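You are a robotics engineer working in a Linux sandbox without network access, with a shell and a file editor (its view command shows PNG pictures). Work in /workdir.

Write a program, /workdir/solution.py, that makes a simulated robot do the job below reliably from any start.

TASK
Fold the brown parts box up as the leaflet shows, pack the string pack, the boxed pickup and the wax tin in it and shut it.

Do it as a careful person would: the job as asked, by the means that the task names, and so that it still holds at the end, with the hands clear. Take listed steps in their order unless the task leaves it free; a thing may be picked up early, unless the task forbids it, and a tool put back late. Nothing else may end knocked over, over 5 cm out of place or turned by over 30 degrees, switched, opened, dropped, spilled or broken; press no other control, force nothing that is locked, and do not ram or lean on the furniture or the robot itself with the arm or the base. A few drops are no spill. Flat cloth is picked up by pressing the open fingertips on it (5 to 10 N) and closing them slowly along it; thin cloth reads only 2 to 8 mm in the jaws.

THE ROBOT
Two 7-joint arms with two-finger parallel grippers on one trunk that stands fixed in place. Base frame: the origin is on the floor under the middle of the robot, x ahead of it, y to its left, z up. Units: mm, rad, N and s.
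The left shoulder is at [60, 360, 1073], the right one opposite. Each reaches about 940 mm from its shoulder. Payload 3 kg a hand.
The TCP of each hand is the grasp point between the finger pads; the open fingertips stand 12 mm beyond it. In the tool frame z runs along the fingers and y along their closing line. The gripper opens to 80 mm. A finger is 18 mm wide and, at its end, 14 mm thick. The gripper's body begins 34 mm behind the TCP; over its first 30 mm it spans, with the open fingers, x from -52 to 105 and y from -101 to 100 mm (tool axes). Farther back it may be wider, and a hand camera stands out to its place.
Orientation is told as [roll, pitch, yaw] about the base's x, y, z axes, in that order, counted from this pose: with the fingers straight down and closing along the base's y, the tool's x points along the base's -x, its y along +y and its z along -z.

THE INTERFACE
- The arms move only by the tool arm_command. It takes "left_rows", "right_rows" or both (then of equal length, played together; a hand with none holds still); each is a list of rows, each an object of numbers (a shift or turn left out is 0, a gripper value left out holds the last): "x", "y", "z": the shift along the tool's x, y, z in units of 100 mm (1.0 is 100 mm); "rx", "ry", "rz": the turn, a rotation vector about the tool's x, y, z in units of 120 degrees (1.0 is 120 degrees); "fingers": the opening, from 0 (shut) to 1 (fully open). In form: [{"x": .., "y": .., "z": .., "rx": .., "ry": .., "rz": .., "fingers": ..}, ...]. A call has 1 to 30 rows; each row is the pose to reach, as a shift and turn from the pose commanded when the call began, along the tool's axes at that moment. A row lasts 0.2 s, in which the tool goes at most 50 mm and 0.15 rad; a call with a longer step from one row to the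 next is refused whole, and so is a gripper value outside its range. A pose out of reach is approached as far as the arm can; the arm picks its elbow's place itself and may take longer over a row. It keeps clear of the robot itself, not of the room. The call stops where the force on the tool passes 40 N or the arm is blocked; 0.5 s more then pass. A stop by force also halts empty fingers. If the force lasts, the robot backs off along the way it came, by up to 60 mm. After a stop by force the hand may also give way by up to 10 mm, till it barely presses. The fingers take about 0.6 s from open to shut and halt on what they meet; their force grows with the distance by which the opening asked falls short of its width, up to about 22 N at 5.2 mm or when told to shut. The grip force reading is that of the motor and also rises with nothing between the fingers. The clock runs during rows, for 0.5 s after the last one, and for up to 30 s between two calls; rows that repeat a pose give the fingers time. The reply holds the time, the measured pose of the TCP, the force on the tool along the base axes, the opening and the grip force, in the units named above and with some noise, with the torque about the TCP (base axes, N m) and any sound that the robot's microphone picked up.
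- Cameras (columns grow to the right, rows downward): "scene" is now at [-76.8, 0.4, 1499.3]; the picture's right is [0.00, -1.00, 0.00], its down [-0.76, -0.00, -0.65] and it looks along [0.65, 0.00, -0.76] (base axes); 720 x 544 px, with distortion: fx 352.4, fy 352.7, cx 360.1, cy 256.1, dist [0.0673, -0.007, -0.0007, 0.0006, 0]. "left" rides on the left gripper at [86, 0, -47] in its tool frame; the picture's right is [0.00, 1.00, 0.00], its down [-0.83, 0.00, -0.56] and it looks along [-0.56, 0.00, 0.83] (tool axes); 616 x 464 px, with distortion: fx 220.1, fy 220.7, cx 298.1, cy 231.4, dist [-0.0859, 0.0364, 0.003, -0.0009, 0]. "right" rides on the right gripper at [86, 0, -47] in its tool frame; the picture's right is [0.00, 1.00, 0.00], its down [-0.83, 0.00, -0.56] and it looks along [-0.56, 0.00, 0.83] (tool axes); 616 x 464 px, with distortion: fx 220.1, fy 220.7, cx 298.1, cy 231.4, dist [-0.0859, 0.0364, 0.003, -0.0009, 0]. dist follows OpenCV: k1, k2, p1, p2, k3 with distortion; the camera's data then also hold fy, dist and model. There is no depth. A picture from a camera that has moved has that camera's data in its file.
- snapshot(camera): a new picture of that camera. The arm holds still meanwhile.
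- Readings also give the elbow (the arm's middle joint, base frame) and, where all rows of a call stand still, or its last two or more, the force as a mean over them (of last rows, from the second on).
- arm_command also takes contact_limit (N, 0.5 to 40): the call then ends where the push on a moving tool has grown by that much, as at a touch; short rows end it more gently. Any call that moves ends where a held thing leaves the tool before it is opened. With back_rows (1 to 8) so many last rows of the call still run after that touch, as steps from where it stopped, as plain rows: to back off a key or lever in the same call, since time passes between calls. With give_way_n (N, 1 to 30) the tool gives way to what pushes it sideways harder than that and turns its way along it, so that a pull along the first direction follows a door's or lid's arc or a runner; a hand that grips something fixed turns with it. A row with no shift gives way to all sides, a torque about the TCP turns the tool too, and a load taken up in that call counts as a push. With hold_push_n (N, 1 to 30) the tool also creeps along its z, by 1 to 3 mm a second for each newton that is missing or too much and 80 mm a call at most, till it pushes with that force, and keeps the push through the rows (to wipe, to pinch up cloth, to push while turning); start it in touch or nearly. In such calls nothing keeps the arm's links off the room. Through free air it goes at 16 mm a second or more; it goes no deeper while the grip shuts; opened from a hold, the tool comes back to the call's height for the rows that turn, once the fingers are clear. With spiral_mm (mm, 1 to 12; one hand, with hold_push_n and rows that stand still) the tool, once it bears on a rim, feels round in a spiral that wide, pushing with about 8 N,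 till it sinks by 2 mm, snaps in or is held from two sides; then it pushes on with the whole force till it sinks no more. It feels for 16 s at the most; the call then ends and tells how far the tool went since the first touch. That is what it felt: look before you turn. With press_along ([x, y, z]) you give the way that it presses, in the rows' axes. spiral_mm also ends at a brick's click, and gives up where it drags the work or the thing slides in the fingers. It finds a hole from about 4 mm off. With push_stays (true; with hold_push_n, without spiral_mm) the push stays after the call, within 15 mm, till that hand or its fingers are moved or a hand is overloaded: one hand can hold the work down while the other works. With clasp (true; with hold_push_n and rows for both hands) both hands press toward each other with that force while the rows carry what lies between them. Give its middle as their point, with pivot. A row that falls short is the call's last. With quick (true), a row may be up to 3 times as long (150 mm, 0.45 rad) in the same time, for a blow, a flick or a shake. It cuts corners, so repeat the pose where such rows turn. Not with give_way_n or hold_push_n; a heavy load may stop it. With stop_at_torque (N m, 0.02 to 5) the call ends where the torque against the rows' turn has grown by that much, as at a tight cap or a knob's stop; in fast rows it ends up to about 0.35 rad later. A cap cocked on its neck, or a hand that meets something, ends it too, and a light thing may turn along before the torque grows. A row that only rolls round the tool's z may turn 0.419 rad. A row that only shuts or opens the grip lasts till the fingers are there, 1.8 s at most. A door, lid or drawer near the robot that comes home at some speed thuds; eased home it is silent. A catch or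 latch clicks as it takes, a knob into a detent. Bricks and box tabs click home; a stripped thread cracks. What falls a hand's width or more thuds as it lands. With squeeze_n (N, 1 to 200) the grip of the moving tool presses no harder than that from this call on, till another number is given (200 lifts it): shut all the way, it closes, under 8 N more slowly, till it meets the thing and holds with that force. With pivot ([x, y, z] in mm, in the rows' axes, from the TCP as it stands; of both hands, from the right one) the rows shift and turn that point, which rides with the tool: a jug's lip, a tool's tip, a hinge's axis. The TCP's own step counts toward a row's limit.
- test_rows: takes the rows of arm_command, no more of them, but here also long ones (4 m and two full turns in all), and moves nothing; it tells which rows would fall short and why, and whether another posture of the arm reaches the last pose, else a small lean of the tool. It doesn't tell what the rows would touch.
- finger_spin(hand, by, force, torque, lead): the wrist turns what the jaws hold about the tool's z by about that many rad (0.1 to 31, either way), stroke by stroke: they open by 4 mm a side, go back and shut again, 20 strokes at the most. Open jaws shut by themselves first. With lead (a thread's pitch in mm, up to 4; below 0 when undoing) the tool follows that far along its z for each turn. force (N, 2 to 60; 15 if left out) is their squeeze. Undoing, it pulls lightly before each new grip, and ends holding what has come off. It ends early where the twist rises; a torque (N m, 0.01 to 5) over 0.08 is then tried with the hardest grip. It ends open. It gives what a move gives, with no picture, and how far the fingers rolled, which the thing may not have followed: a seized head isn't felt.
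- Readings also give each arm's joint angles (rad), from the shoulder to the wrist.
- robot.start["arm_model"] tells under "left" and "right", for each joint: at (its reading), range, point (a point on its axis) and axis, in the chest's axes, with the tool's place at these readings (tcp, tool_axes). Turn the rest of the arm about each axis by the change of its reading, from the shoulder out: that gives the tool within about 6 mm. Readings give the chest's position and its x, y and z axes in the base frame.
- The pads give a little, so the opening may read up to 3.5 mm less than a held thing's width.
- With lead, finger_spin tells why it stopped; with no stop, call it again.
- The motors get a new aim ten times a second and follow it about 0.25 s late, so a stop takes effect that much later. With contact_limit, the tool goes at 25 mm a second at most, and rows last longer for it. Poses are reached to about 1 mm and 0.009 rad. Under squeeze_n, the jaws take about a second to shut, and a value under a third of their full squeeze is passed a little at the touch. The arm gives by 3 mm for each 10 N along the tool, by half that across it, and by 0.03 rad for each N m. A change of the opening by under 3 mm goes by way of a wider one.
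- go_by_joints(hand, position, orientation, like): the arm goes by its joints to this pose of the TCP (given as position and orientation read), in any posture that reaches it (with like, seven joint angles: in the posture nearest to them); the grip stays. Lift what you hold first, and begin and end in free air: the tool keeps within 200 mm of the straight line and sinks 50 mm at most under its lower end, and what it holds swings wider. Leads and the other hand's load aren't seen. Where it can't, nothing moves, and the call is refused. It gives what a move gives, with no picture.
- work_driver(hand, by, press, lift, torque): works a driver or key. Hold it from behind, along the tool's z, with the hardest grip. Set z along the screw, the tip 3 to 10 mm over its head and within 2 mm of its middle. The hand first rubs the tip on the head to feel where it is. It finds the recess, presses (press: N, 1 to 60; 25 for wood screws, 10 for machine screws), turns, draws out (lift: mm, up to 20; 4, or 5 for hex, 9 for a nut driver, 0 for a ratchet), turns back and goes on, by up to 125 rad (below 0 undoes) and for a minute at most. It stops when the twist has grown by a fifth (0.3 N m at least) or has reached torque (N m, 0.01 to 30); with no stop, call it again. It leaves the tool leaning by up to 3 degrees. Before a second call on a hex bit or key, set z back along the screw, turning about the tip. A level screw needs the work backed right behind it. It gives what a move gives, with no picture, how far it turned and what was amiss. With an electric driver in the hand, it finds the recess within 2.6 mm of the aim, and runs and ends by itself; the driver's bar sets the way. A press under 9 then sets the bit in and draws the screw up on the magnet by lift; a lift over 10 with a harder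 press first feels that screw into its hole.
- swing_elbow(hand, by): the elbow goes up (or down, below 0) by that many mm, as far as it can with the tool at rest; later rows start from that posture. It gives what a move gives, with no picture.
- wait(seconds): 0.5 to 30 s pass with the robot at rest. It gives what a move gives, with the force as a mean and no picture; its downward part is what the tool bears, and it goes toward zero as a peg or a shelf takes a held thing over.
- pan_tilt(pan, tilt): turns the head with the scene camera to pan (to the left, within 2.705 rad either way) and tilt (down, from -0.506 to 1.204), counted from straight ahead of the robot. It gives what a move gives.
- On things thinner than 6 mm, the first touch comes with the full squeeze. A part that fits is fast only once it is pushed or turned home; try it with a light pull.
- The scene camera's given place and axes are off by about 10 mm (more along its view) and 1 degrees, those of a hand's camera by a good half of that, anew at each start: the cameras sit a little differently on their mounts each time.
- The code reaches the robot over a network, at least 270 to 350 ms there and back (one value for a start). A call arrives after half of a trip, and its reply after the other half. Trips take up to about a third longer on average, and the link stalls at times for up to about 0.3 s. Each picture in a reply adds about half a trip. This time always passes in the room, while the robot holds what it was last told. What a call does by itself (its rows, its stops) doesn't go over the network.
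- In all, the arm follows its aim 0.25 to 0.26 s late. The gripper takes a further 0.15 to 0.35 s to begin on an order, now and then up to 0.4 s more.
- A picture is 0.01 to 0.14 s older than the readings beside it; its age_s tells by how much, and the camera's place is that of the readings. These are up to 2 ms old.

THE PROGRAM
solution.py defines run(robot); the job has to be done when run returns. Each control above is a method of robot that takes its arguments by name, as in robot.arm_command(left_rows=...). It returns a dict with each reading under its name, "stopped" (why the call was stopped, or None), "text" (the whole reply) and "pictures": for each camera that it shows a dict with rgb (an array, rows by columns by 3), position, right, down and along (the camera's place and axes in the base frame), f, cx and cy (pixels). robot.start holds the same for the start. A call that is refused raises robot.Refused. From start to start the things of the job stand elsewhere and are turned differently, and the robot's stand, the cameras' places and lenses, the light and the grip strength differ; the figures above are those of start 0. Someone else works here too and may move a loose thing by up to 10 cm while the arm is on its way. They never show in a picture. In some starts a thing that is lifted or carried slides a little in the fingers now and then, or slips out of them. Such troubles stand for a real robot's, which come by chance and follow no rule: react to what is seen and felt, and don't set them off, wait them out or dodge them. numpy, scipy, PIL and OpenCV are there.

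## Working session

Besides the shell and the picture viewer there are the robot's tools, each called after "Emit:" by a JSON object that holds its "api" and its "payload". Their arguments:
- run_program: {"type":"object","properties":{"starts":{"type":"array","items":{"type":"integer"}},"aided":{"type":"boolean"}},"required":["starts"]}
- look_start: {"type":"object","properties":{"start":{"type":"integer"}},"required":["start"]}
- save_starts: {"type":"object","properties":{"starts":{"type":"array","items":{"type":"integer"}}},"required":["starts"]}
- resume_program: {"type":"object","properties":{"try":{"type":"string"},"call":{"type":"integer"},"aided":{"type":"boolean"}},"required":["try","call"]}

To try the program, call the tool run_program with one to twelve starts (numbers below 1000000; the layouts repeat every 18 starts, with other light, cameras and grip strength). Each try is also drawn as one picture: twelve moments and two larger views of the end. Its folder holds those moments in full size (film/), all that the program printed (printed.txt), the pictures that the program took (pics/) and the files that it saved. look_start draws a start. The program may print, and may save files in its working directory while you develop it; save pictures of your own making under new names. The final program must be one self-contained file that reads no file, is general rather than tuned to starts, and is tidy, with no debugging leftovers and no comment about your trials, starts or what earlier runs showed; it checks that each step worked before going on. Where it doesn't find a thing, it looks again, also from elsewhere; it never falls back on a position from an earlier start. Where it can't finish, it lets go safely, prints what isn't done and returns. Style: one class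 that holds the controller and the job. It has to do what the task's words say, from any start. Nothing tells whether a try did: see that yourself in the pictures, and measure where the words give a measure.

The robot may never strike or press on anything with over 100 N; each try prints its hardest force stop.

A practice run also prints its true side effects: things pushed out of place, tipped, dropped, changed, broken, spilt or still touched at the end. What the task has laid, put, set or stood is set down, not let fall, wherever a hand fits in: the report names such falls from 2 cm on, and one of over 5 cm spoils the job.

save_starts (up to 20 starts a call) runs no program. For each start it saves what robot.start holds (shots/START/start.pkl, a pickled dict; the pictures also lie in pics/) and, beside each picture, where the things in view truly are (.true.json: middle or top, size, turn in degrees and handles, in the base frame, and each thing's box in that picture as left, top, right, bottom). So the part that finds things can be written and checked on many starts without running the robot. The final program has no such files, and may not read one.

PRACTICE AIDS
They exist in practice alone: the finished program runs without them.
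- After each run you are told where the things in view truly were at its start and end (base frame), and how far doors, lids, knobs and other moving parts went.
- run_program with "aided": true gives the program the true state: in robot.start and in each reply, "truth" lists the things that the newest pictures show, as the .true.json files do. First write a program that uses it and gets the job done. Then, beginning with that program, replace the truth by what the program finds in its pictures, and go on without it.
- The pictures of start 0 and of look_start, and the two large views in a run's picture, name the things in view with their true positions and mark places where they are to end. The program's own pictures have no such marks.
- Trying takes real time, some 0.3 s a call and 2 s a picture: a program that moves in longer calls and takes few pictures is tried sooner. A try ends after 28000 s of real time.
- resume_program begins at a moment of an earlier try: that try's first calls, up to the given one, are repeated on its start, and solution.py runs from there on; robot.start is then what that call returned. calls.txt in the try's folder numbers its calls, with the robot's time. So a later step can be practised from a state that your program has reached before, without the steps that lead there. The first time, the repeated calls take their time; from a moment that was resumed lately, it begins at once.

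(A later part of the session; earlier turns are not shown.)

Emit:
{"api": "run_program", "payload": {"starts": [6012,6013,6014,6015,6016,6017,6018,6019,6020,6021,6022,6023]}}

```text
start 6012: the program ran to its end; ended at 1296 s after 609 calls; force stops 0; side effects: none; picture: runs/091_start6012/film.png
truly, at the start (base frame, mm): brown parts box middle [541.0, -18.0, 741.0], turned -22.0 degrees; string pack middle [767.0, 162.0, 748.0], turned 90.0 degrees; brown parts box inside top [542.0, -16.0, 743.0], turned -22.0 degrees; boxed pickup middle [743.0, -154.0, 750.0], turned 36.0 degrees; wax tin middle [755.0, 13.0, 749.0], turned 170.0 degrees; brown parts box lid flap middle [646.0, 235.0, 741.0], turned to 0.0 degrees (shut 90.0, open 0.0); brown parts box left lid wing middle [526.0, 195.0, 741.0], turned to 0.0 degrees (shut 90.0, open 0.0); brown parts box lid middle [613.0, 156.0, 741.0], turned to -0.0 degrees (shut 90.0, open 0.0); brown parts box inner wall middle [483.0, -158.0, 741.0], turned to 0.0 degrees (shut 90.0, open 0.0); brown parts box right front ear middle [602.0, -148.0, 741.0], turned to -0.0 degrees (shut 90.0, open 0.0); brown parts box wall top middle [494.0, -132.0, 741.0], turned to -0.0 degrees (shut 90.0, open 0.0); brown parts box front wall middle [505.0, -107.0, 741.0], turned to -0.0 degrees (shut 90.0, open 0.0); brown parts box right lid wing middle [702.0, 122.0, 741.0], turned to 0.0 degrees (shut 90.0, open 0.0); brown parts box back wall middle [578.0, 71.0, 741.0], turned to -0.0 degrees (shut 90.0, open 0.0); brown parts box left back ear middle [480.0, 111.0, 741.0], turned to 0.0 degrees (shut 90.0, open 0.0); brown parts box right side middle [640.0, -58.0, 741.0], turned to -0.0 degrees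 (shut 90.0, open 0.0)
truly, at the end (base frame, mm): brown parts box back wall middle [525.0, 94.0, 766.0], turned to 87.5 degrees (shut 90.0, open 0.0); brown parts box wall top middle [543.0, -46.0, 791.0], turned to 90.2 degrees (shut 90.0, open 0.0); brown parts box front wall middle [543.0, -49.0, 766.0], turned to 89.4 degrees (shut 90.0, open 0.0); pin block middle [768.0, 565.0, 749.0], turned -90.0 degrees; brown parts box lid middle [533.0, 29.0, 790.0], turned to 93.2 degrees (shut 90.0, open 0.0); brown parts box inner wall middle [542.0, -42.0, 766.0], turned to 88.9 degrees (shut 90.0, open 0.0); brown parts box left lid wing middle [458.0, 17.0, 771.0], turned to 92.0 degrees (shut 90.0, open 0.0); brown parts box left side middle [453.0, 12.0, 766.0], turned to 89.3 degrees (shut 90.0, open 0.0); brown parts box right side middle [615.0, 32.0, 766.0], turned to 89.3 degrees (shut 90.0, open 0.0)
truly, parts that move: brown parts box lid flap turns from 90 (shut) to 0 (open) degrees: 0 at the start, 0 to 105.8 on the way, 86.4 at the end; brown parts box left lid wing turns from 90 (shut) to 0 (open) degrees: 0 at the start, 0 to 166.6 on the way, 92 at the end; brown parts box lid turns from 90 (shut) to 0 (open) degrees: -0 at the start, -0.7 to 93.2 on the way, 93.2 at the end; brown parts box inner wall turns from 90 (shut) to 0 (open) degrees: 0 at the start, 0 to 124.1 on the way, 88.9 at the end; brown parts box right front ear turns from 90 (shut) to 0 (open) degrees: -0 at the start, -8.3 to 144.3 on the way, 89.6 at the end; brown parts box wall top turns from 90 (shut) to 0 (open) degrees: -0 at the start, -0.2 to 91.5 on the way, 90.2 at the end; brown parts box front wall turns from 90 (shut) to 0 (open) degrees: -0 at the start, -0.2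 to 92.6 on the way, 89.4 at the end; brown parts box right lid wing turns from 90 (shut) to 0 (open) degrees: 0 at the start, 0 to 165.8 on the way, 91.7 at the end
The box is folded, packed and shut.

start 6013: the program ran to its end; ended at 1338 s after 629 calls; force stops 0; side effects: none; picture: runs/091_start6013/film.png
truly, at the start (base frame, mm): brown parts box middle [636.0, 81.0, 741.0], turned 18.0 degrees; string pack middle [791.0, 226.0, 748.0], turned 87.0 degrees; brown parts box inside top [635.0, 83.0, 743.0], turned 18.0 degrees; boxed pickup middle [859.0, 36.0, 750.0], turned 156.0 degrees; wax tin middle [734.0, -168.0, 749.0], turned -171.0 degrees; brown parts box lid middle [579.0, 260.0, 741.0], turned to -0.0 degrees (shut 90.0, open 0.0); brown parts box back wall middle [606.0, 173.0, 741.0], turned to -0.0 degrees (shut 90.0, open 0.0); brown parts box left front ear middle [564.0, -44.0, 741.0], turned to -0.0 degrees (shut 90.0, open 0.0); brown parts box right lid wing middle [669.0, 291.0, 741.0], turned to 0.0 degrees (shut 90.0, open 0.0); brown parts box left lid wing middle [487.0, 234.0, 741.0], turned to 0.0 degrees (shut 90.0, open 0.0); brown parts box lid flap middle [553.0, 342.0, 741.0], turned to 0.0 degrees (shut 90.0, open 0.0); brown parts box right back ear middle [708.0, 204.0, 741.0], turned to 0.0 degrees (shut 90.0, open 0.0); brown parts box left back ear middle [506.0, 140.0, 741.0], turned to 0.0 degrees (shut 90.0, open 0.0); brown parts box left side middle [534.0, 49.0, 741.0], turned to -0.0 degrees (shut 90.0, open 0.0); brown parts box inner wall middle [681.0, -63.0, 741.0], turned to 0.0 degrees (shut 90.0, open 0.0); brown parts box wall top middle [673.0, -37.0, 741.0], turned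 to -0.0 degrees (shut 90.0, open 0.0)
truly, at the end (base frame, mm): brown parts box back wall middle [607.0, 85.0, 766.0], turned to 87.4 degrees (shut 90.0, open 0.0); brown parts box wall top middle [619.0, -56.0, 791.0], turned to 89.6 degrees (shut 90.0, open 0.0); brown parts box front wall middle [620.0, -59.0, 766.0], turned to 89.4 degrees (shut 90.0, open 0.0); brown parts box inner wall middle [619.0, -52.0, 766.0], turned to 89.5 degrees (shut 90.0, open 0.0); brown parts box lid flap middle [619.0, -48.0, 770.0], turned to 87.0 degrees (shut 90.0, open 0.0); brown parts box left lid wing middle [537.0, 10.0, 772.0], turned to 90.9 degrees (shut 90.0, open 0.0); brown parts box left side middle [532.0, 5.0, 766.0], turned to 89.2 degrees (shut 90.0, open 0.0); brown parts box lid middle [613.0, 19.0, 790.0], turned to 92.6 degrees (shut 90.0, open 0.0)
truly, parts that move: brown parts box lid turns from 90 (shut) to 0 (open) degrees: -0 at the start, -1.1 to 92.6 on the way, 92.6 at the end; brown parts box back wall turns from 90 (shut) to 0 (open) degrees: -0 at the start, -0.9 to 90.5 on the way, 87.4 at the end; brown parts box left front ear turns from 90 (shut) to 0 (open) degrees: -0 at the start, -9.6 to 142.8 on the way, 89.6 at the end; brown parts box right lid wing turns from 90 (shut) to 0 (open) degrees: 0 at the start, 0 to 165.1 on the way, 90.9 at the end; brown parts box left lid wing turns from 90 (shut) to 0 (open) degrees: 0 at the start, 0 to 165.4 on the way, 90.9 at the end; brown parts box lid flap turns from 90 (shut) to 0 (open) degrees: 0 at the start, 0 to 107.9 on the way, 87 at the end; brown parts box right back ear turns from 90 (shut) to 0 (open) degrees: 0 at the start, -7.9 to 168.2 on the way, 89.4 at the end; brown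 parts box left back ear turns from 90 (shut) to 0 (open) degrees: 0 at the start, -9.5 to 167.4 on the way, 89.4 at the end
The box is folded, packed and shut.

start 6014: the program ran to its end; ended at 1271 s after 612 calls; force stops 0; side effects: none; picture: runs/091_start6014/film.png
truly, at the start (base frame, mm): brown parts box middle [503.0, -6.0, 741.0], turned 36.0 degrees; string pack middle [687.0, 217.0, 748.0], turned 100.0 degrees; brown parts box inside top [502.0, -4.0, 743.0], turned 36.0 degrees; boxed pickup middle [724.0, 98.0, 750.0], turned -169.0 degrees; wax tin middle [724.0, -10.0, 749.0], turned 163.0 degrees; brown parts box left front ear middle [474.0, -147.0, 741.0], turned to -0.0 degrees (shut 90.0, open 0.0); brown parts box right lid wing middle [470.0, 204.0, 741.0], turned to 0.0 degrees (shut 90.0, open 0.0); brown parts box wall top middle [576.0, -107.0, 741.0], turned to -0.0 degrees (shut 90.0, open 0.0); brown parts box inner wall middle [592.0, -129.0, 741.0], turned to -0.0 degrees (shut 90.0, open 0.0); brown parts box right back ear middle [534.0, 134.0, 741.0], turned to 0.0 degrees (shut 90.0, open 0.0); brown parts box front wall middle [559.0, -84.0, 741.0], turned to -0.0 degrees (shut 90.0, open 0.0); brown parts box left side middle [417.0, -68.0, 741.0], turned to 0.0 degrees (shut 90.0, open 0.0); brown parts box right side middle [590.0, 56.0, 741.0], turned to -0.0 degrees (shut 90.0, open 0.0); brown parts box lid middle [394.0, 146.0, 741.0], turned to -0.0 degrees (shut 90.0, open 0.0); brown parts box back wall middle [447.0, 72.0, 741.0], turned to -0.0 degrees (shut 90.0, open 0.0); brown parts box right front ear middle [646.0, -23.0, 741.0], turned to -0.0 degrees (shut 90.0, open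 0.0)
truly, at the end (base frame, mm): brown parts box inside top [499.0, 27.0, 743.0], turned 6.0 degrees; brown parts box back wall middle [491.0, 97.0, 766.0], turned to 87.5 degrees (shut 90.0, open 0.0); brown parts box wall top middle [506.0, -43.0, 791.0], turned to 89.6 degrees (shut 90.0, open 0.0); brown parts box front wall middle [506.0, -47.0, 766.0], turned to 89.4 degrees (shut 90.0, open 0.0); brown parts box lid middle [498.0, 32.0, 789.0], turned to 93.5 degrees (shut 90.0, open 0.0); brown parts box inner wall middle [505.0, -39.0, 766.0], turned to 89.6 degrees (shut 90.0, open 0.0); pin block middle [768.0, 565.0, 749.0], turned -90.0 degrees; brown parts box left lid wing middle [422.0, 22.0, 771.0], turned to 90.4 degrees (shut 90.0, open 0.0); brown parts box left side middle [418.0, 17.0, 766.0], turned to 89.4 degrees (shut 90.0, open 0.0); brown parts box right side middle [580.0, 33.0, 766.0], turned to 89.4 degrees (shut 90.0, open 0.0)
truly, parts that move: brown parts box left front ear turns from 90 (shut) to 0 (open) degrees: -0 at the start, -9.9 to 146.4 on the way, 89.6 at the end; brown parts box right lid wing turns from 90 (shut) to 0 (open) degrees: 0 at the start, 0 to 165.8 on the way, 91 at the end; brown parts box wall top turns from 90 (shut) to 0 (open) degrees: -0 at the start, -0.2 to 91.2 on the way, 89.6 at the end; brown parts box inner wall turns from 90 (shut) to 0 (open) degrees: -0 at the start, -0 to 124.6 on the way, 89.6 at the end; brown parts box right back ear turns from 90 (shut) to 0 (open) degrees: 0 at the start, -8.5 to 165.7 on the way, 89.5 at the end; brown parts box front wall turns from 90 (shut) to 0 (open) degrees: -0 at the start, -0.2 to 90.6 on the way, 89.4 at the end; brown parts box left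 side turns from 90 (shut) to 0 (open) degrees: 0 at the start, 0 to 139.5 on the way, 89.4 at the end; brown parts box right side turns from 90 (shut) to 0 (open) degrees: -0 at the start, -0 to 138.9 on the way, 89.4 at the end
The box is folded, packed and shut.

start 6015: the program ran to its end; ended at 1345 s after 626 calls; force stops 0; side effects: none; picture: runs/091_start6015/film.png
truly, at the start (base frame, mm): brown parts box middle [488.0, -1.0, 741.0], turned -3.0 degrees; string pack middle [741.0, 135.0, 748.0], turned 98.0 degrees; brown parts box inside top [488.0, 1.0, 743.0], turned -3.0 degrees; boxed pickup middle [748.0, 2.0, 750.0], turned 65.0 degrees; wax tin middle [707.0, -123.0, 749.0], turned -172.0 degrees; brown parts box right lid wing middle [592.0, 185.0, 741.0], turned to 0.0 degrees (shut 90.0, open 0.0); brown parts box lid flap middle [500.0, 272.0, 741.0], turned to 0.0 degrees (shut 90.0, open 0.0); brown parts box inner wall middle [481.0, -153.0, 741.0], turned to 0.0 degrees (shut 90.0, open 0.0); brown parts box lid middle [496.0, 186.0, 741.0], turned to -0.0 degrees (shut 90.0, open 0.0); brown parts box wall top middle [482.0, -125.0, 741.0], turned to -0.0 degrees (shut 90.0, open 0.0); locating pin middle [746.0, 465.0, 762.0], turned 90.0 degrees; brown parts box front wall middle [483.0, -97.0, 741.0], turned to -0.0 degrees (shut 90.0, open 0.0); brown parts box right front ear middle [589.0, -103.0, 741.0], turned to -0.0 degrees (shut 90.0, open 0.0); brown parts box right back ear middle [598.0, 90.0, 741.0], turned to 0.0 degrees (shut 90.0, open 0.0); pin block middle [768.0, 465.0, 749.0], turned -90.0 degrees; locating pin middle [790.0, 465.0, 762.0], turned 90.0 degrees
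truly, at the end (base frame, mm): brown parts box back wall middle [531.0, 94.0, 766.0], turned to 87.4 degrees (shut 90.0, open 0.0); pin block middle [768.0, 465.0, 749.0], turned -90.0 degrees; brown parts box wall top middle [548.0, -46.0, 791.0], turned to 90.3 degrees (shut 90.0, open 0.0); brown parts box front wall middle [549.0, -50.0, 766.0], turned to 89.4 degrees (shut 90.0, open 0.0); brown parts box inner wall middle [548.0, -43.0, 766.0], turned to 88.9 degrees (shut 90.0, open 0.0); brown parts box lid flap middle [547.0, -38.0, 772.0], turned to 87.4 degrees (shut 90.0, open 0.0); brown parts box lid middle [539.0, 29.0, 791.0], turned to 92.1 degrees (shut 90.0, open 0.0); brown parts box left lid wing middle [463.0, 16.0, 773.0], turned to 90.8 degrees (shut 90.0, open 0.0); brown parts box left side middle [459.0, 12.0, 766.0], turned to 89.3 degrees (shut 90.0, open 0.0); brown parts box right side middle [621.0, 32.0, 766.0], turned to 89.3 degrees (shut 90.0, open 0.0)
truly, parts that move: brown parts box right lid wing turns from 90 (shut) to 0 (open) degrees: 0 at the start, 0 to 167.1 on the way, 91.8 at the end; brown parts box lid flap turns from 90 (shut) to 0 (open) degrees: 0 at the start, 0 to 103.3 on the way, 87.4 at the end; brown parts box inner wall turns from 90 (shut) to 0 (open) degrees: 0 at the start, 0 to 123.1 on the way, 88.9 at the end; brown parts box lid turns from 90 (shut) to 0 (open) degrees: -0 at the start, -0.7 to 92.1 on the way, 92.1 at the end; brown parts box wall top turns from 90 (shut) to 0 (open) degrees: -0 at the start, -0.2 to 91.5 on the way, 90.3 at the end; brown parts box front wall turns from 90 (shut) to 0 (open) degrees: -0 at the start, -0.2 to 90.6 on the way, 89.4 at the end; brown parts box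 right front ear turns from 90 (shut) to 0 (open) degrees: -0 at the start, -10.9 to 143.9 on the way, 89.6 at the end; brown parts box right back ear turns from 90 (shut) to 0 (open) degrees: 0 at the start, -10.9 to 166.7 on the way, 89.4 at the end
The box is folded, packed and shut.

start 6016: the program crashed; ended at 1122 s after 539 calls; force stops 0; side effects: none; picture: runs/091_start6016/film.png
truly, at the start (base frame, mm): brown parts box middle [473.0, -52.0, 741.0], turned -14.0 degrees; string pack middle [712.0, 134.0, 748.0], turned 108.0 degrees; brown parts box inside top [473.0, -50.0, 743.0], turned -14.0 degrees; boxed pickup middle [727.0, -18.0, 750.0], turned -118.0 degrees; wax tin middle [647.0, -260.0, 749.0], turned -150.0 degrees; brown parts box right lid wing middle [612.0, 110.0, 741.0], turned to 0.0 degrees (shut 90.0, open 0.0); brown parts box lid flap middle [539.0, 214.0, 741.0], turned to 0.0 degrees (shut 90.0, open 0.0); brown parts box right front ear middle [552.0, -172.0, 741.0], turned to -0.0 degrees (shut 90.0, open 0.0); brown parts box lid middle [518.0, 130.0, 741.0], turned to -0.0 degrees (shut 90.0, open 0.0); brown parts box inner wall middle [436.0, -199.0, 741.0], turned to 0.0 degrees (shut 90.0, open 0.0); brown parts box wall top middle [443.0, -172.0, 741.0], turned to -0.0 degrees (shut 90.0, open 0.0); brown parts box right back ear middle [599.0, 15.0, 741.0], turned to 0.0 degrees (shut 90.0, open 0.0); brown parts box front wall middle [449.0, -145.0, 741.0], turned to -0.0 degrees (shut 90.0, open 0.0); leaflet middle [931.0, 46.0, 873.0], turned -85.0 degrees; brown parts box back wall middle [496.0, 42.0, 741.0], turned to -0.0 degrees (shut 90.0, open 0.0); brown parts box right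 side middle [576.0, -77.0, 741.0], turned to -0.0 degrees (shut 90.0, open 0.0)
truly, at the end (base frame, mm): brown parts box middle [514.0, 24.0, 741.0], turned 8.0 degrees; string pack middle [471.0, 25.0, 751.0], turned 98.0 degrees; brown parts box inside top [514.0, 26.0, 743.0], turned 8.0 degrees; boxed pickup middle [536.0, 67.0, 753.0], turned -172.0 degrees; wax tin middle [647.0, -260.0, 749.0], turned -150.0 degrees; brown parts box lid flap middle [483.0, 246.0, 864.0], turned to 51.6 degrees (shut 90.0, open 0.0); brown parts box lid middle [491.0, 190.0, 807.0], turned to -0.6 degrees (shut 90.0, open 0.0); brown parts box left lid wing middle [416.0, 172.0, 824.0], turned to 91.1 degrees (shut 90.0, open 0.0); brown parts box right lid wing middle [568.0, 193.0, 824.0], turned to 92.7 degrees (shut 90.0, open 0.0); brown parts box back wall middle [502.0, 115.0, 756.0], turned to 34.7 degrees (shut 90.0, open 0.0); locating pin middle [746.0, 465.0, 762.0], turned 90.0 degrees; brown parts box left back ear middle [451.0, 83.0, 766.0], turned to 92.4 degrees (shut 90.0, open 0.0); brown parts box right back ear middle [559.0, 99.0, 766.0], turned to 90.1 degrees (shut 90.0, open 0.0); pin block middle [768.0, 465.0, 749.0], turned -90.0 degrees; brown parts box wall top middle [524.0, -43.0, 791.0], turned to 90.3 degrees (shut 90.0, open 0.0); brown parts box front wall middle [524.0, -47.0, 766.0], turned to 89.4 degrees (shut 90.0, open 0.0)
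truly, parts that move: brown parts box right lid wing turns from 90 (shut) to 0 (open) degrees: 0 at the start, 0 to 167.6 on the way, 92.7 at the end; brown parts box lid flap turns from 90 (shut) to 0 (open) degrees: 0 at the start, 0 to 94.4 on the way, 51.6 at the end; brown parts box right front ear turns from 90 (shut) to 0 (open) degrees: -0 at the start, -11.1 to 143 on the way, 89.6 at the end; brown parts box lid turns from 90 (shut) to 0 (open) degrees: -0 at the start, -0.6 to 0.3 on the way, -0.6 at the end; brown parts box inner wall turns from 90 (shut) to 0 (open) degrees: 0 at the start, 0 to 122.6 on the way, 88.9 at the end; brown parts box wall top turns from 90 (shut) to 0 (open) degrees: -0 at the start, -0.2 to 91.6 on the way, 90.3 at the end; brown parts box right back ear turns from 90 (shut) to 0 (open) degrees: 0 at the start, -11 to 163.4 on the way, 90.1 at the end; brown parts box front wall turns from 90 (shut) to 0 (open) degrees: -0 at the start, -0.2 to 91.9 on the way, 89.4 at the end
Traceback (most recent call last):
  File "solution.py", line 1754, in run
    BoxPacker(robot).do_job()
    ~~~~~~~~~~~~~~~~~~~~~~~^^
  File "solution.py", line 1741, in do_job
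    while steps and self.attempt(steps[0]):
                    ~~~~~~~~~~~~^^^^^^^^^^
  File "solution.py", line 1722, in attempt
    step()
    ~~~~^^
  File "solution.py", line 1564, in pack_wax_tin
    self.pack('wax tin')
    ~~~~~~~~~^^^^^^^^^^^
  File "solution.py", line 1552, in pack
    hand = self.fetch(item, into_box=its_turn)
  File "solution.py", line 1491, in fetch
    hand, (point, attitude, opening), square = self.close_in(item)
                                               ~~~~~~~~~~~~~^^^^^^
  File "solution.py", line 1295, in close_in
    hand, (point, attitude, _), _ = self.choose_grip(item, HANDS)
                                    ~~~~~~~~~~~~~~~~^^^^^^^^^^^^^
  File "solution.py", line 1280, in choose_grip
    depth = max(0, intrusion(around, *self.pose(point, attitude), opening) + 2.5)
                   ~~~~~~~~~^^^^^^^^^^^^^^^^^^^^^^^^^^^^^^^^^^^^^^^^^^^^^^
  File "solution.py", line 124, in intrusion
    return max(np.min(part, 0).max() for part in parts)
  File "solution.py", line 124, in <genexpr>
    return max(np.min(part, 0).max() for part in parts)
               ~~~~~~~~~~~~~~~~~~~^^
ValueError: zero-size array to reduction operation maximum which has no identity

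start 6017: the program ran to its end; ended at 1290 s after 610 calls; force stops 0; side effects: none; picture: runs/091_start6017/film.png
truly, at the start (base frame, mm): brown parts box middle [510.0, 81.0, 741.0], turned 21.0 degrees; string pack middle [689.0, 239.0, 748.0], turned 123.0 degrees; brown parts box inside top [509.0, 83.0, 743.0], turned 21.0 degrees; boxed pickup middle [717.0, 80.0, 750.0], turned -74.0 degrees; wax tin middle [605.0, -152.0, 749.0], turned -4.0 degrees; brown parts box right lid wing middle [532.0, 293.0, 741.0], turned to 0.0 degrees (shut 90.0, open 0.0); brown parts box right back ear middle [575.0, 208.0, 741.0], turned to 0.0 degrees (shut 90.0, open 0.0); brown parts box lid middle [444.0, 256.0, 741.0], turned to 0.0 degrees (shut 90.0, open 0.0); brown parts box lid flap middle [413.0, 337.0, 741.0], turned to 0.0 degrees (shut 90.0, open 0.0); brown parts box back wall middle [476.0, 171.0, 741.0], turned to -0.0 degrees (shut 90.0, open 0.0); brown parts box inner wall middle [563.0, -61.0, 741.0], turned to 0.0 degrees (shut 90.0, open 0.0); brown parts box left lid wing middle [353.0, 225.0, 741.0], turned to 0.0 degrees (shut 90.0, open 0.0); brown parts box right side middle [609.0, 118.0, 741.0], turned to -0.0 degrees (shut 90.0, open 0.0); brown parts box wall top middle [554.0, -35.0, 741.0], turned to -0.0 degrees (shut 90.0, open 0.0); brown parts box front wall middle [544.0, -9.0, 741.0], turned to -0.0 degrees (shut 90.0, open 0.0); brown parts box left back ear middle [377.0, 133.0, 741.0], turned to 0.0 degrees (shut 90.0, open 0.0)
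truly, at the end (base frame, mm): brown parts box back wall middle [483.0, 95.0, 766.0], turned to 87.4 degrees (shut 90.0, open 0.0); brown parts box wall top middle [500.0, -45.0, 791.0], turned to 89.8 degrees (shut 90.0, open 0.0); pin block middle [768.0, 515.0, 749.0], turned -90.0 degrees; brown parts box front wall middle [500.0, -49.0, 766.0], turned to 89.4 degrees (shut 90.0, open 0.0); brown parts box inner wall middle [499.0, -41.0, 766.0], turned to 89.3 degrees (shut 90.0, open 0.0); brown parts box lid middle [491.0, 30.0, 790.0], turned to 93.1 degrees (shut 90.0, open 0.0); brown parts box left lid wing middle [415.0, 18.0, 771.0], turned to 90.6 degrees (shut 90.0, open 0.0); brown parts box right side middle [573.0, 32.0, 766.0], turned to 89.3 degrees (shut 90.0, open 0.0); brown parts box left side middle [410.0, 13.0, 766.0], turned to 89.3 degrees (shut 90.0, open 0.0)
truly, parts that move: brown parts box right lid wing turns from 90 (shut) to 0 (open) degrees: 0 at the start, 0 to 165.5 on the way, 90.9 at the end; brown parts box right back ear turns from 90 (shut) to 0 (open) degrees: 0 at the start, -9.7 to 165.1 on the way, 89.4 at the end; brown parts box lid turns from 90 (shut) to 0 (open) degrees: 0 at the start, -0.7 to 93.1 on the way, 93.1 at the end; brown parts box lid flap turns from 90 (shut) to 0 (open) degrees: 0 at the start, 0 to 104.4 on the way, 86.6 at the end; brown parts box back wall turns from 90 (shut) to 0 (open) degrees: -0 at the start, -0.7 to 90.6 on the way, 87.4 at the end; brown parts box inner wall turns from 90 (shut) to 0 (open) degrees: 0 at the start, 0 to 124.7 on the way, 89.3 at the end; brown parts box left lid wing turns from 90 (shut) to 0 (open) degrees: 0 at the start, 0 to 164.6 on the way, 90.6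 at the end; brown parts box right side turns from 90 (shut) to 0 (open) degrees: -0 at the start, -0 to 139.5 on the way, 89.3 at the end
The box is folded, packed and shut.

start 6018: the program crashed; ended at 1243 s after 569 calls; force stops 0; side effects: none; picture: runs/091_start6018/film.png
truly, at the start (base frame, mm): brown parts box middle [476.0, -234.0, 741.0], turned 1.0 degrees; string pack middle [661.0, 96.0, 748.0], turned -91.0 degrees; brown parts box inside top [476.0, -232.0, 743.0], turned 1.0 degrees; boxed pickup middle [728.0, -88.0, 750.0], turned -92.0 degrees; wax tin middle [722.0, -277.0, 749.0], turned 73.0 degrees; brown parts box inner wall middle [478.0, -385.0, 741.0], turned to -0.0 degrees (shut 90.0, open 0.0); brown parts box wall top middle [478.0, -358.0, 741.0], turned to -0.0 degrees (shut 90.0, open 0.0); brown parts box front wall middle [477.0, -330.0, 741.0], turned to -0.0 degrees (shut 90.0, open 0.0); brown parts box right front ear middle [583.0, -329.0, 741.0], turned to -0.0 degrees (shut 90.0, open 0.0); brown parts box left front ear middle [371.0, -333.0, 741.0], turned to -0.0 degrees (shut 90.0, open 0.0); brown parts box right side middle [582.0, -232.0, 741.0], turned to -0.0 degrees (shut 90.0, open 0.0); brown parts box left side middle [370.0, -235.0, 741.0], turned to -0.0 degrees (shut 90.0, open 0.0); brown parts box right lid wing middle [568.0, -42.0, 741.0], turned to 0.0 degrees (shut 90.0, open 0.0); brown parts box lid flap middle [471.0, 40.0, 741.0], turned to 0.0 degrees (shut 90.0, open 0.0); brown parts box back wall middle [474.0, -137.0, 741.0], turned to -0.0 degrees (shut 90.0, open 0.0); brown parts box right back ear middle [580.0, -136.0, 741.0], turned to 0.0 degrees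 (shut 90.0, open 0.0)
truly, at the end (base frame, mm): brown parts box middle [476.0, 30.0, 741.0], turned 7.0 degrees; string pack middle [433.0, 29.0, 751.0], turned -83.0 degrees; brown parts box inside top [476.0, 32.0, 743.0], turned 7.0 degrees; boxed pickup middle [498.0, 76.0, 753.0], turned -173.0 degrees; wax tin middle [722.0, -277.0, 749.0], turned 73.0 degrees; brown parts box lid flap middle [448.0, 255.0, 861.0], turned to 49.7 degrees (shut 90.0, open 0.0); brown parts box lid middle [455.0, 197.0, 805.0], turned to -0.7 degrees (shut 90.0, open 0.0); brown parts box right lid wing middle [532.0, 199.0, 822.0], turned to 91.8 degrees (shut 90.0, open 0.0); brown parts box left lid wing middle [380.0, 180.0, 822.0], turned to 90.2 degrees (shut 90.0, open 0.0); locating pin middle [696.0, 415.0, 762.0], turned 90.0 degrees; pin block middle [718.0, 415.0, 749.0], turned -90.0 degrees; brown parts box back wall middle [464.0, 122.0, 755.0], turned to 33.6 degrees (shut 90.0, open 0.0); locating pin middle [740.0, 415.0, 762.0], turned 90.0 degrees; brown parts box right back ear middle [521.0, 106.0, 766.0], turned to 88.2 degrees (shut 90.0, open 0.0); brown parts box left back ear middle [414.0, 91.0, 766.0], turned to 91.3 degrees (shut 90.0, open 0.0); brown parts box wall top middle [484.0, -38.0, 791.0], turned to 90.0 degrees (shut 90.0, open 0.0)
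truly, parts that move: brown parts box inner wall turns from 90 (shut) to 0 (open) degrees: -0 at the start, -0 to 123.2 on the way, 89.1 at the end; brown parts box wall top turns from 90 (shut) to 0 (open) degrees: -0 at the start, -0.2 to 91.3 on the way, 90 at the end; brown parts box front wall turns from 90 (shut) to 0 (open) degrees: -0 at the start, -0.2 to 92.6 on the way, 89.4 at the end; brown parts box right front ear turns from 90 (shut) to 0 (open) degrees: -0 at the start, -10.6 to 142.1 on the way, 89.6 at the end; brown parts box left front ear turns from 90 (shut) to 0 (open) degrees: -0 at the start, -7.9 to 145.3 on the way, 89.6 at the end; brown parts box right side turns from 90 (shut) to 0 (open) degrees: -0 at the start, -0 to 139.8 on the way, 89.3 at the end; brown parts box left side turns from 90 (shut) to 0 (open) degrees: -0 at the start, -0 to 138.6 on the way, 89.3 at the end; brown parts box right lid wing turns from 90 (shut) to 0 (open) degrees: 0 at the start, 0 to 165.8 on the way, 91.8 at the end
Traceback (most recent call last):
  File "solution.py", line 1754, in run
    BoxPacker(robot).do_job()
    ~~~~~~~~~~~~~~~~~~~~~~~^^
  File "solution.py", line 1741, in do_job
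    while steps and self.attempt(steps[0]):
                    ~~~~~~~~~~~~^^^^^^^^^^
  File "solution.py", line 1722, in attempt
    step()
    ~~~~^^
  File "solution.py", line 1564, in pack_wax_tin
    self.pack('wax tin')
    ~~~~~~~~~^^^^^^^^^^^
  File "solution.py", line 1552, in pack
    hand = self.fetch(item, into_box=its_turn)
  File "solution.py", line 1491, in fetch
    hand, (point, attitude, opening), square = self.close_in(item)
                                               ~~~~~~~~~~~~~^^^^^^
  File "solution.py", line 1295, in close_in
    hand, (point, attitude, _), _ = self.choose_grip(item, HANDS)
                                    ~~~~~~~~~~~~~~~~^^^^^^^^^^^^^
  File "solution.py", line 1280, in choose_grip
    depth = max(0, intrusion(around, *self.pose(point, attitude), opening) + 2.5)
                   ~~~~~~~~~^^^^^^^^^^^^^^^^^^^^^^^^^^^^^^^^^^^^^^^^^^^^^^
  File "solution.py", line 124, in intrusion
    return max(np.min(part, 0).max() for part in parts)
  File "solution.py", line 124, in <genexpr>
    return max(np.min(part, 0).max() for part in parts)
               ~~~~~~~~~~~~~~~~~~~^^
ValueError: zero-size array to reduction operation maximum which has no identity

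start 6019: the program ran to its end; ended at 1297 s after 625 calls; force stops 0; side effects: none; picture: runs/091_start6019/film.png
truly, at the start (base frame, mm): brown parts box middle [432.0, 135.0, 741.0], turned 16.0 degrees; string pack middle [568.0, -157.0, 748.0], turned -13.0 degrees; brown parts box inside top [432.0, 136.0, 743.0], turned 16.0 degrees; boxed pickup middle [619.0, 281.0, 750.0], turned 109.0 degrees; wax tin middle [601.0, -40.0, 749.0], turned -105.0 degrees; brown parts box right back ear middle [508.0, 256.0, 741.0], turned to 0.0 degrees (shut 90.0, open 0.0); brown parts box right lid wing middle [472.0, 344.0, 741.0], turned to 0.0 degrees (shut 90.0, open 0.0); brown parts box right side middle [534.0, 164.0, 741.0], turned to -0.0 degrees (shut 90.0, open 0.0); brown parts box back wall middle [406.0, 227.0, 741.0], turned to -0.0 degrees (shut 90.0, open 0.0); brown parts box lid middle [381.0, 315.0, 741.0], turned to 0.0 degrees (shut 90.0, open 0.0); brown parts box right front ear middle [561.0, 70.0, 741.0], turned to -0.0 degrees (shut 90.0, open 0.0); brown parts box lid flap middle [357.0, 398.0, 741.0], turned to 0.0 degrees (shut 90.0, open 0.0); brown parts box inner wall middle [474.0, -11.0, 741.0], turned to 0.0 degrees (shut 90.0, open 0.0); brown parts box front wall middle [459.0, 42.0, 741.0], turned to -0.0 degrees (shut 90.0, open 0.0); brown parts box left back ear middle [304.0, 197.0, 741.0], turned to 0.0 degrees (shut 90.0, open 0.0); brown parts box left lid wing middle [288.0, 291.0, 741.0], turned to 0.0 degrees (shut 90.0, open 0.0)
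truly, at the end (base frame, mm): brown parts box inside top [438.0, 18.0, 743.0], turned 1.0 degrees; brown parts box back wall middle [436.0, 89.0, 766.0], turned to 87.5 degrees (shut 90.0, open 0.0); pin block middle [718.0, 565.0, 749.0], turned -90.0 degrees; brown parts box wall top middle [439.0, -52.0, 791.0], turned to 89.7 degrees (shut 90.0, open 0.0); brown parts box front wall middle [439.0, -55.0, 766.0], turned to 89.4 degrees (shut 90.0, open 0.0); brown parts box inner wall middle [439.0, -48.0, 766.0], turned to 89.5 degrees (shut 90.0, open 0.0); brown parts box lid middle [437.0, 23.0, 789.0], turned to 93.7 degrees (shut 90.0, open 0.0); brown parts box right side middle [519.0, 18.0, 766.0], turned to 89.4 degrees (shut 90.0, open 0.0); brown parts box left lid wing middle [360.0, 19.0, 771.0], turned to 88.8 degrees (shut 90.0, open 0.0); brown parts box left side middle [356.0, 15.0, 766.0], turned to 89.4 degrees (shut 90.0, open 0.0)
truly, parts that move: brown parts box right back ear turns from 90 (shut) to 0 (open) degrees: 0 at the start, -9.8 to 165.4 on the way, 89.4 at the end; brown parts box right lid wing turns from 90 (shut) to 0 (open) degrees: 0 at the start, 0 to 168.6 on the way, 92 at the end; brown parts box right side turns from 90 (shut) to 0 (open) degrees: -0 at the start, -0 to 139.5 on the way, 89.4 at the end; brown parts box back wall turns from 90 (shut) to 0 (open) degrees: -0 at the start, -0.8 to 90.5 on the way, 87.5 at the end; brown parts box lid turns from 90 (shut) to 0 (open) degrees: 0 at the start, -0.7 to 93.7 on the way, 93.7 at the end; brown parts box right front ear turns from 90 (shut) to 0 (open) degrees: -0 at the start, -9.8 to 143.2 on the way, 89.6 at the end; brown parts box lid flap turns from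 90 (shut) to 0 (open) degrees: 0 at the start, 0 to 99.5 on the way, 86 at the end; brown parts box inner wall turns from 90 (shut) to 0 (open) degrees: 0 at the start, 0 to 125.1 on the way, 89.5 at the end
The box is folded, packed and shut.

start 6020: the program ran to its end; ended at 1281 s after 611 calls; force stops 0; side effects: none; picture: runs/091_start6020/film.png
truly, at the start (base frame, mm): brown parts box middle [594.0, -37.0, 741.0], turned 31.0 degrees; string pack middle [744.0, 372.0, 748.0], turned -164.0 degrees; brown parts box inside top [593.0, -36.0, 743.0], turned 31.0 degrees; boxed pickup middle [761.0, 181.0, 750.0], turned -155.0 degrees; wax tin middle [788.0, 8.0, 749.0], turned 168.0 degrees; brown parts box wall top middle [658.0, -144.0, 741.0], turned to -0.0 degrees (shut 90.0, open 0.0); brown parts box front wall middle [643.0, -120.0, 741.0], turned to -0.0 degrees (shut 90.0, open 0.0); brown parts box inner wall middle [672.0, -168.0, 741.0], turned to -0.0 degrees (shut 90.0, open 0.0); brown parts box right lid wing middle [579.0, 175.0, 741.0], turned to 0.0 degrees (shut 90.0, open 0.0); brown parts box right front ear middle [735.0, -67.0, 741.0], turned to -0.0 degrees (shut 90.0, open 0.0); brown parts box left front ear middle [553.0, -175.0, 741.0], turned to -0.0 degrees (shut 90.0, open 0.0); brown parts box lid flap middle [455.0, 198.0, 741.0], turned to 0.0 degrees (shut 90.0, open 0.0); brown parts box right side middle [686.0, 17.0, 741.0], turned to -0.0 degrees (shut 90.0, open 0.0); brown parts box lid middle [499.0, 124.0, 741.0], turned to -0.0 degrees (shut 90.0, open 0.0); brown parts box right back ear middle [637.0, 99.0, 741.0], turned to 0.0 degrees (shut 90.0, open 0.0); brown parts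 box left side middle [503.0, -91.0, 741.0], turned to -0.0 degrees (shut 90.0, open 0.0)
truly, at the end (base frame, mm): brown parts box back wall middle [548.0, 100.0, 766.0], turned to 87.4 degrees (shut 90.0, open 0.0); brown parts box wall top middle [567.0, -40.0, 791.0], turned to 90.0 degrees (shut 90.0, open 0.0); brown parts box lid middle [556.0, 35.0, 790.0], turned to 92.6 degrees (shut 90.0, open 0.0); brown parts box front wall middle [567.0, -44.0, 766.0], turned to 89.4 degrees (shut 90.0, open 0.0); brown parts box left lid wing middle [481.0, 21.0, 772.0], turned to 90.8 degrees (shut 90.0, open 0.0); brown parts box inner wall middle [566.0, -37.0, 766.0], turned to 89.2 degrees (shut 90.0, open 0.0); brown parts box left side middle [476.0, 17.0, 766.0], turned to 89.2 degrees (shut 90.0, open 0.0); brown parts box right side middle [638.0, 39.0, 766.0], turned to 89.2 degrees (shut 90.0, open 0.0)
truly, parts that move: brown parts box wall top turns from 90 (shut) to 0 (open) degrees: -0 at the start, -0.2 to 91.2 on the way, 90 at the end; brown parts box front wall turns from 90 (shut) to 0 (open) degrees: -0 at the start, -0.2 to 93.6 on the way, 89.4 at the end; brown parts box inner wall turns from 90 (shut) to 0 (open) degrees: -0 at the start, -0 to 126.4 on the way, 89.2 at the end; brown parts box right lid wing turns from 90 (shut) to 0 (open) degrees: 0 at the start, 0 to 165.4 on the way, 91 at the end; brown parts box right front ear turns from 90 (shut) to 0 (open) degrees: -0 at the start, -9.3 to 144.7 on the way, 89.6 at the end; brown parts box left front ear turns from 90 (shut) to 0 (open) degrees: -0 at the start, -9.4 to 145.1 on the way, 89.6 at the end; brown parts box lid flap turns from 90 (shut) to 0 (open) degrees: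 0 at the start, 0 to 106.6 on the way, 87 at the end; brown parts box right side turns from 90 (shut) to 0 (open) degrees: -0 at the start, -0 to 139.2 on the way, 89.2 at the end
The box is folded, packed and shut.

start 6021: the program crashed; ended at 1256 s after 586 calls; force stops 0; side effects: none; picture: runs/091_start6021/film.png
truly, at the start (base frame, mm): brown parts box middle [648.0, -4.0, 741.0], turned -6.0 degrees; string pack middle [860.0, 61.0, 748.0], turned -9.0 degrees; brown parts box inside top [648.0, -3.0, 743.0], turned -6.0 degrees; boxed pickup middle [864.0, -64.0, 750.0], turned -66.0 degrees; wax tin middle [747.0, -253.0, 749.0], turned -30.0 degrees; brown parts box left lid wing middle [574.0, 195.0, 741.0], turned to 0.0 degrees (shut 90.0, open 0.0); brown parts box lid flap middle [679.0, 268.0, 741.0], turned to 0.0 degrees (shut 90.0, open 0.0); brown parts box lid middle [669.0, 182.0, 741.0], turned to -0.0 degrees (shut 90.0, open 0.0); brown parts box left back ear middle [553.0, 103.0, 741.0], turned to 0.0 degrees (shut 90.0, open 0.0); brown parts box back wall middle [659.0, 91.0, 741.0], turned to -0.0 degrees (shut 90.0, open 0.0); brown parts box right lid wing middle [764.0, 174.0, 741.0], turned to 0.0 degrees (shut 90.0, open 0.0); brown parts box left front ear middle [532.0, -89.0, 741.0], turned to -0.0 degrees (shut 90.0, open 0.0); brown parts box inner wall middle [631.0, -155.0, 741.0], turned to 0.0 degrees (shut 90.0, open 0.0); brown parts box right back ear middle [764.0, 79.0, 741.0], turned to 0.0 degrees (shut 90.0, open 0.0); brown parts box wall top middle [634.0, -128.0, 741.0], turned to -0.0 degrees (shut 90.0, open 0.0); brown parts box left side middle [542.0, 8.0, 741.0],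 turned to -0.0 degrees (shut 90.0, open 0.0)
truly, at the end (base frame, mm): brown parts box middle [603.0, 23.0, 741.0], turned 10.0 degrees; string pack middle [562.0, 21.0, 751.0], turned -79.0 degrees; brown parts box inside top [603.0, 25.0, 743.0], turned 10.0 degrees; boxed pickup middle [623.0, 66.0, 753.0], turned 10.0 degrees; wax tin middle [747.0, -253.0, 749.0], turned -30.0 degrees; brown parts box lid flap middle [564.0, 245.0, 862.0], turned to 50.9 degrees (shut 90.0, open 0.0); brown parts box left lid wing middle [500.0, 167.0, 822.0], turned to 91.4 degrees (shut 90.0, open 0.0); brown parts box lid middle [574.0, 188.0, 805.0], turned to -0.6 degrees (shut 90.0, open 0.0); brown parts box right lid wing middle [650.0, 195.0, 822.0], turned to 91.5 degrees (shut 90.0, open 0.0); brown parts box back wall middle [587.0, 114.0, 755.0], turned to 33.8 degrees (shut 90.0, open 0.0); brown parts box left back ear middle [538.0, 79.0, 766.0], turned to 93.2 degrees (shut 90.0, open 0.0); brown parts box right back ear middle [645.0, 100.0, 766.0], turned to 89.0 degrees (shut 90.0, open 0.0); brown parts box wall top middle [616.0, -44.0, 791.0], turned to 90.1 degrees (shut 90.0, open 0.0); brown parts box front wall middle [616.0, -48.0, 766.0], turned to 89.4 degrees (shut 90.0, open 0.0); brown parts box inner wall middle [615.0, -41.0, 766.0], turned to 89.0 degrees (shut 90.0, open 0.0); brown parts box left side middle [523.0, 9.0, 766.0], turned to 89.3 degrees (shut 90.0, open 0.0)
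truly, parts that move: brown parts box left lid wing turns from 90 (shut) to 0 (open) degrees: 0 at the start, 0 to 164.9 on the way, 91.4 at the end; brown parts box lid flap turns from 90 (shut) to 0 (open) degrees: 0 at the start, 0 to 93.9 on the way, 50.9 at the end; brown parts box lid turns from 90 (shut) to 0 (open) degrees: -0 at the start, -0.6 to 1.9 on the way, -0.6 at the end; brown parts box left back ear turns from 90 (shut) to 0 (open) degrees: 0 at the start, -8.3 to 168.4 on the way, 93.2 at the end; brown parts box back wall turns from 90 (shut) to 0 (open) degrees: -0 at the start, -0.7 to 86.4 on the way, 33.8 at the end; brown parts box right lid wing turns from 90 (shut) to 0 (open) degrees: 0 at the start, 0 to 165.4 on the way, 91.5 at the end; brown parts box left front ear turns from 90 (shut) to 0 (open) degrees: -0 at the start, -8.3 to 145.4 on the way, 89.6 at the end; brown parts box inner wall turns from 90 (shut) to 0 (open) degrees: 0 at the start, 0 to 123.2 on the way, 89 at the end
Traceback (most recent call last):
  File "solution.py", line 1754, in run
    BoxPacker(robot).do_job()
    ~~~~~~~~~~~~~~~~~~~~~~~^^
  File "solution.py", line 1741, in do_job
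    while steps and self.attempt(steps[0]):
                    ~~~~~~~~~~~~^^^^^^^^^^
  File "solution.py", line 1722, in attempt
    step()
    ~~~~^^
  File "solution.py", line 1564, in pack_wax_tin
    self.pack('wax tin')
    ~~~~~~~~~^^^^^^^^^^^
  File "solution.py", line 1552, in pack
    hand = self.fetch(item, into_box=its_turn)
  File "solution.py", line 1491, in fetch
    hand, (point, attitude, opening), square = self.close_in(item)
                                               ~~~~~~~~~~~~~^^^^^^
  File "solution.py", line 1295, in close_in
    hand, (point, attitude, _), _ = self.choose_grip(item, HANDS)
                                    ~~~~~~~~~~~~~~~~^^^^^^^^^^^^^
  File "solution.py", line 1280, in choose_grip
    depth = max(0, intrusion(around, *self.pose(point, attitude), opening) + 2.5)
                   ~~~~~~~~~^^^^^^^^^^^^^^^^^^^^^^^^^^^^^^^^^^^^^^^^^^^^^^
  File "solution.py", line 124, in intrusion
    return max(np.min(part, 0).max() for part in parts)
  File "solution.py", line 124, in <genexpr>
    return max(np.min(part, 0).max() for part in parts)
               ~~~~~~~~~~~~~~~~~~~^^
ValueError: zero-size array to reduction operation maximum which has no identity

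start 6022: the program crashed; ended at 1260 s after 586 calls; force stops 0; side effects: none; picture: runs/091_start6022/film.png
truly, at the start (base frame, mm): brown parts box middle [612.0, -101.0, 741.0], turned -13.0 degrees; string pack middle [829.0, 139.0, 748.0], turned 106.0 degrees; brown parts box inside top [612.0, -99.0, 743.0], turned -13.0 degrees; boxed pickup middle [834.0, 7.0, 750.0], turned 26.0 degrees; wax tin middle [800.0, -181.0, 749.0], turned 155.0 degrees; brown parts box left lid wing middle [560.0, 106.0, 741.0], turned to 0.0 degrees (shut 90.0, open 0.0); brown parts box left front ear middle [487.0, -173.0, 741.0], turned to -0.0 degrees (shut 90.0, open 0.0); brown parts box lid flap middle [671.0, 166.0, 741.0], turned to 0.0 degrees (shut 90.0, open 0.0); brown parts box lid middle [652.0, 82.0, 741.0], turned to 0.0 degrees (shut 90.0, open 0.0); brown parts box inner wall middle [578.0, -249.0, 741.0], turned to 0.0 degrees (shut 90.0, open 0.0); brown parts box wall top middle [584.0, -222.0, 741.0], turned to -0.0 degrees (shut 90.0, open 0.0); brown parts box front wall middle [591.0, -195.0, 741.0], turned to -0.0 degrees (shut 90.0, open 0.0); brown parts box left back ear middle [529.0, 16.0, 741.0], turned to 0.0 degrees (shut 90.0, open 0.0); brown parts box left side middle [508.0, -78.0, 741.0], turned to -0.0 degrees (shut 90.0, open 0.0); brown parts box back wall middle [633.0, -7.0, 741.0], turned to -0.0 degrees (shut 90.0, open 0.0); brown parts box right lid wing middle [746.0, 64.0, 741.0], turned to 0.0 degrees (shut 90.0, open 0.0)
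truly, at the end (base frame, mm): brown parts box middle [603.0, 30.0, 741.0], turned 8.0 degrees; string pack middle [561.0, 30.0, 751.0], turned 98.0 degrees; brown parts box inside top [602.0, 32.0, 743.0], turned 8.0 degrees; boxed pickup middle [624.0, 73.0, 753.0], turned 8.0 degrees; wax tin middle [800.0, -181.0, 749.0], turned 155.0 degrees; brown parts box lid flap middle [569.0, 256.0, 859.0], turned to 50.9 degrees (shut 90.0, open 0.0); brown parts box left lid wing middle [503.0, 179.0, 821.0], turned to 92.1 degrees (shut 90.0, open 0.0); brown parts box lid middle [578.0, 198.0, 804.0], turned to -0.7 degrees (shut 90.0, open 0.0); brown parts box right lid wing middle [655.0, 202.0, 821.0], turned to 91.2 degrees (shut 90.0, open 0.0); brown parts box back wall middle [589.0, 122.0, 755.0], turned to 32.9 degrees (shut 90.0, open 0.0); brown parts box left back ear middle [539.0, 89.0, 766.0], turned to 92.5 degrees (shut 90.0, open 0.0); brown parts box right back ear middle [646.0, 106.0, 766.0], turned to 89.6 degrees (shut 90.0, open 0.0); brown parts box left front ear middle [561.0, -45.0, 766.0], turned to 89.6 degrees (shut 90.0, open 0.0); brown parts box wall top middle [613.0, -38.0, 791.0], turned to 89.9 degrees (shut 90.0, open 0.0); brown parts box left side middle [522.0, 18.0, 766.0], turned to 89.3 degrees (shut 90.0, open 0.0); brown parts box front wall middle [613.0, -41.0, 766.0], turned to 89.4 degrees (shut 90.0, open 0.0)
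truly, parts that move: brown parts box left lid wing turns from 90 (shut) to 0 (open) degrees: 0 at the start, -0.1 to 166.1 on the way, 92.1 at the end; brown parts box left front ear turns from 90 (shut) to 0 (open) degrees: -0 at the start, -11.2 to 145.1 on the way, 89.6 at the end; brown parts box lid flap turns from 90 (shut) to 0 (open) degrees: 0 at the start, -0.1 to 93.8 on the way, 50.9 at the end; brown parts box lid turns from 90 (shut) to 0 (open) degrees: 0 at the start, -0.7 to 0.5 on the way, -0.7 at the end; brown parts box inner wall turns from 90 (shut) to 0 (open) degrees: 0 at the start, 0 to 124.7 on the way, 89.3 at the end; brown parts box wall top turns from 90 (shut) to 0 (open) degrees: -0 at the start, -0.2 to 91.3 on the way, 89.9 at the end; brown parts box front wall turns from 90 (shut) to 0 (open) degrees: -0 at the start, -0.2 to 92.1 on the way, 89.4 at the end; brown parts box left back ear turns from 90 (shut) to 0 (open) degrees: 0 at the start, -11.2 to 162.8 on the way, 92.5 at the end
Traceback (most recent call last):
  File "solution.py", line 1754, in run
    BoxPacker(robot).do_job()
    ~~~~~~~~~~~~~~~~~~~~~~~^^
  File "solution.py", line 1741, in do_job
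    while steps and self.attempt(steps[0]):
                    ~~~~~~~~~~~~^^^^^^^^^^
  File "solution.py", line 1722, in attempt
    step()
    ~~~~^^
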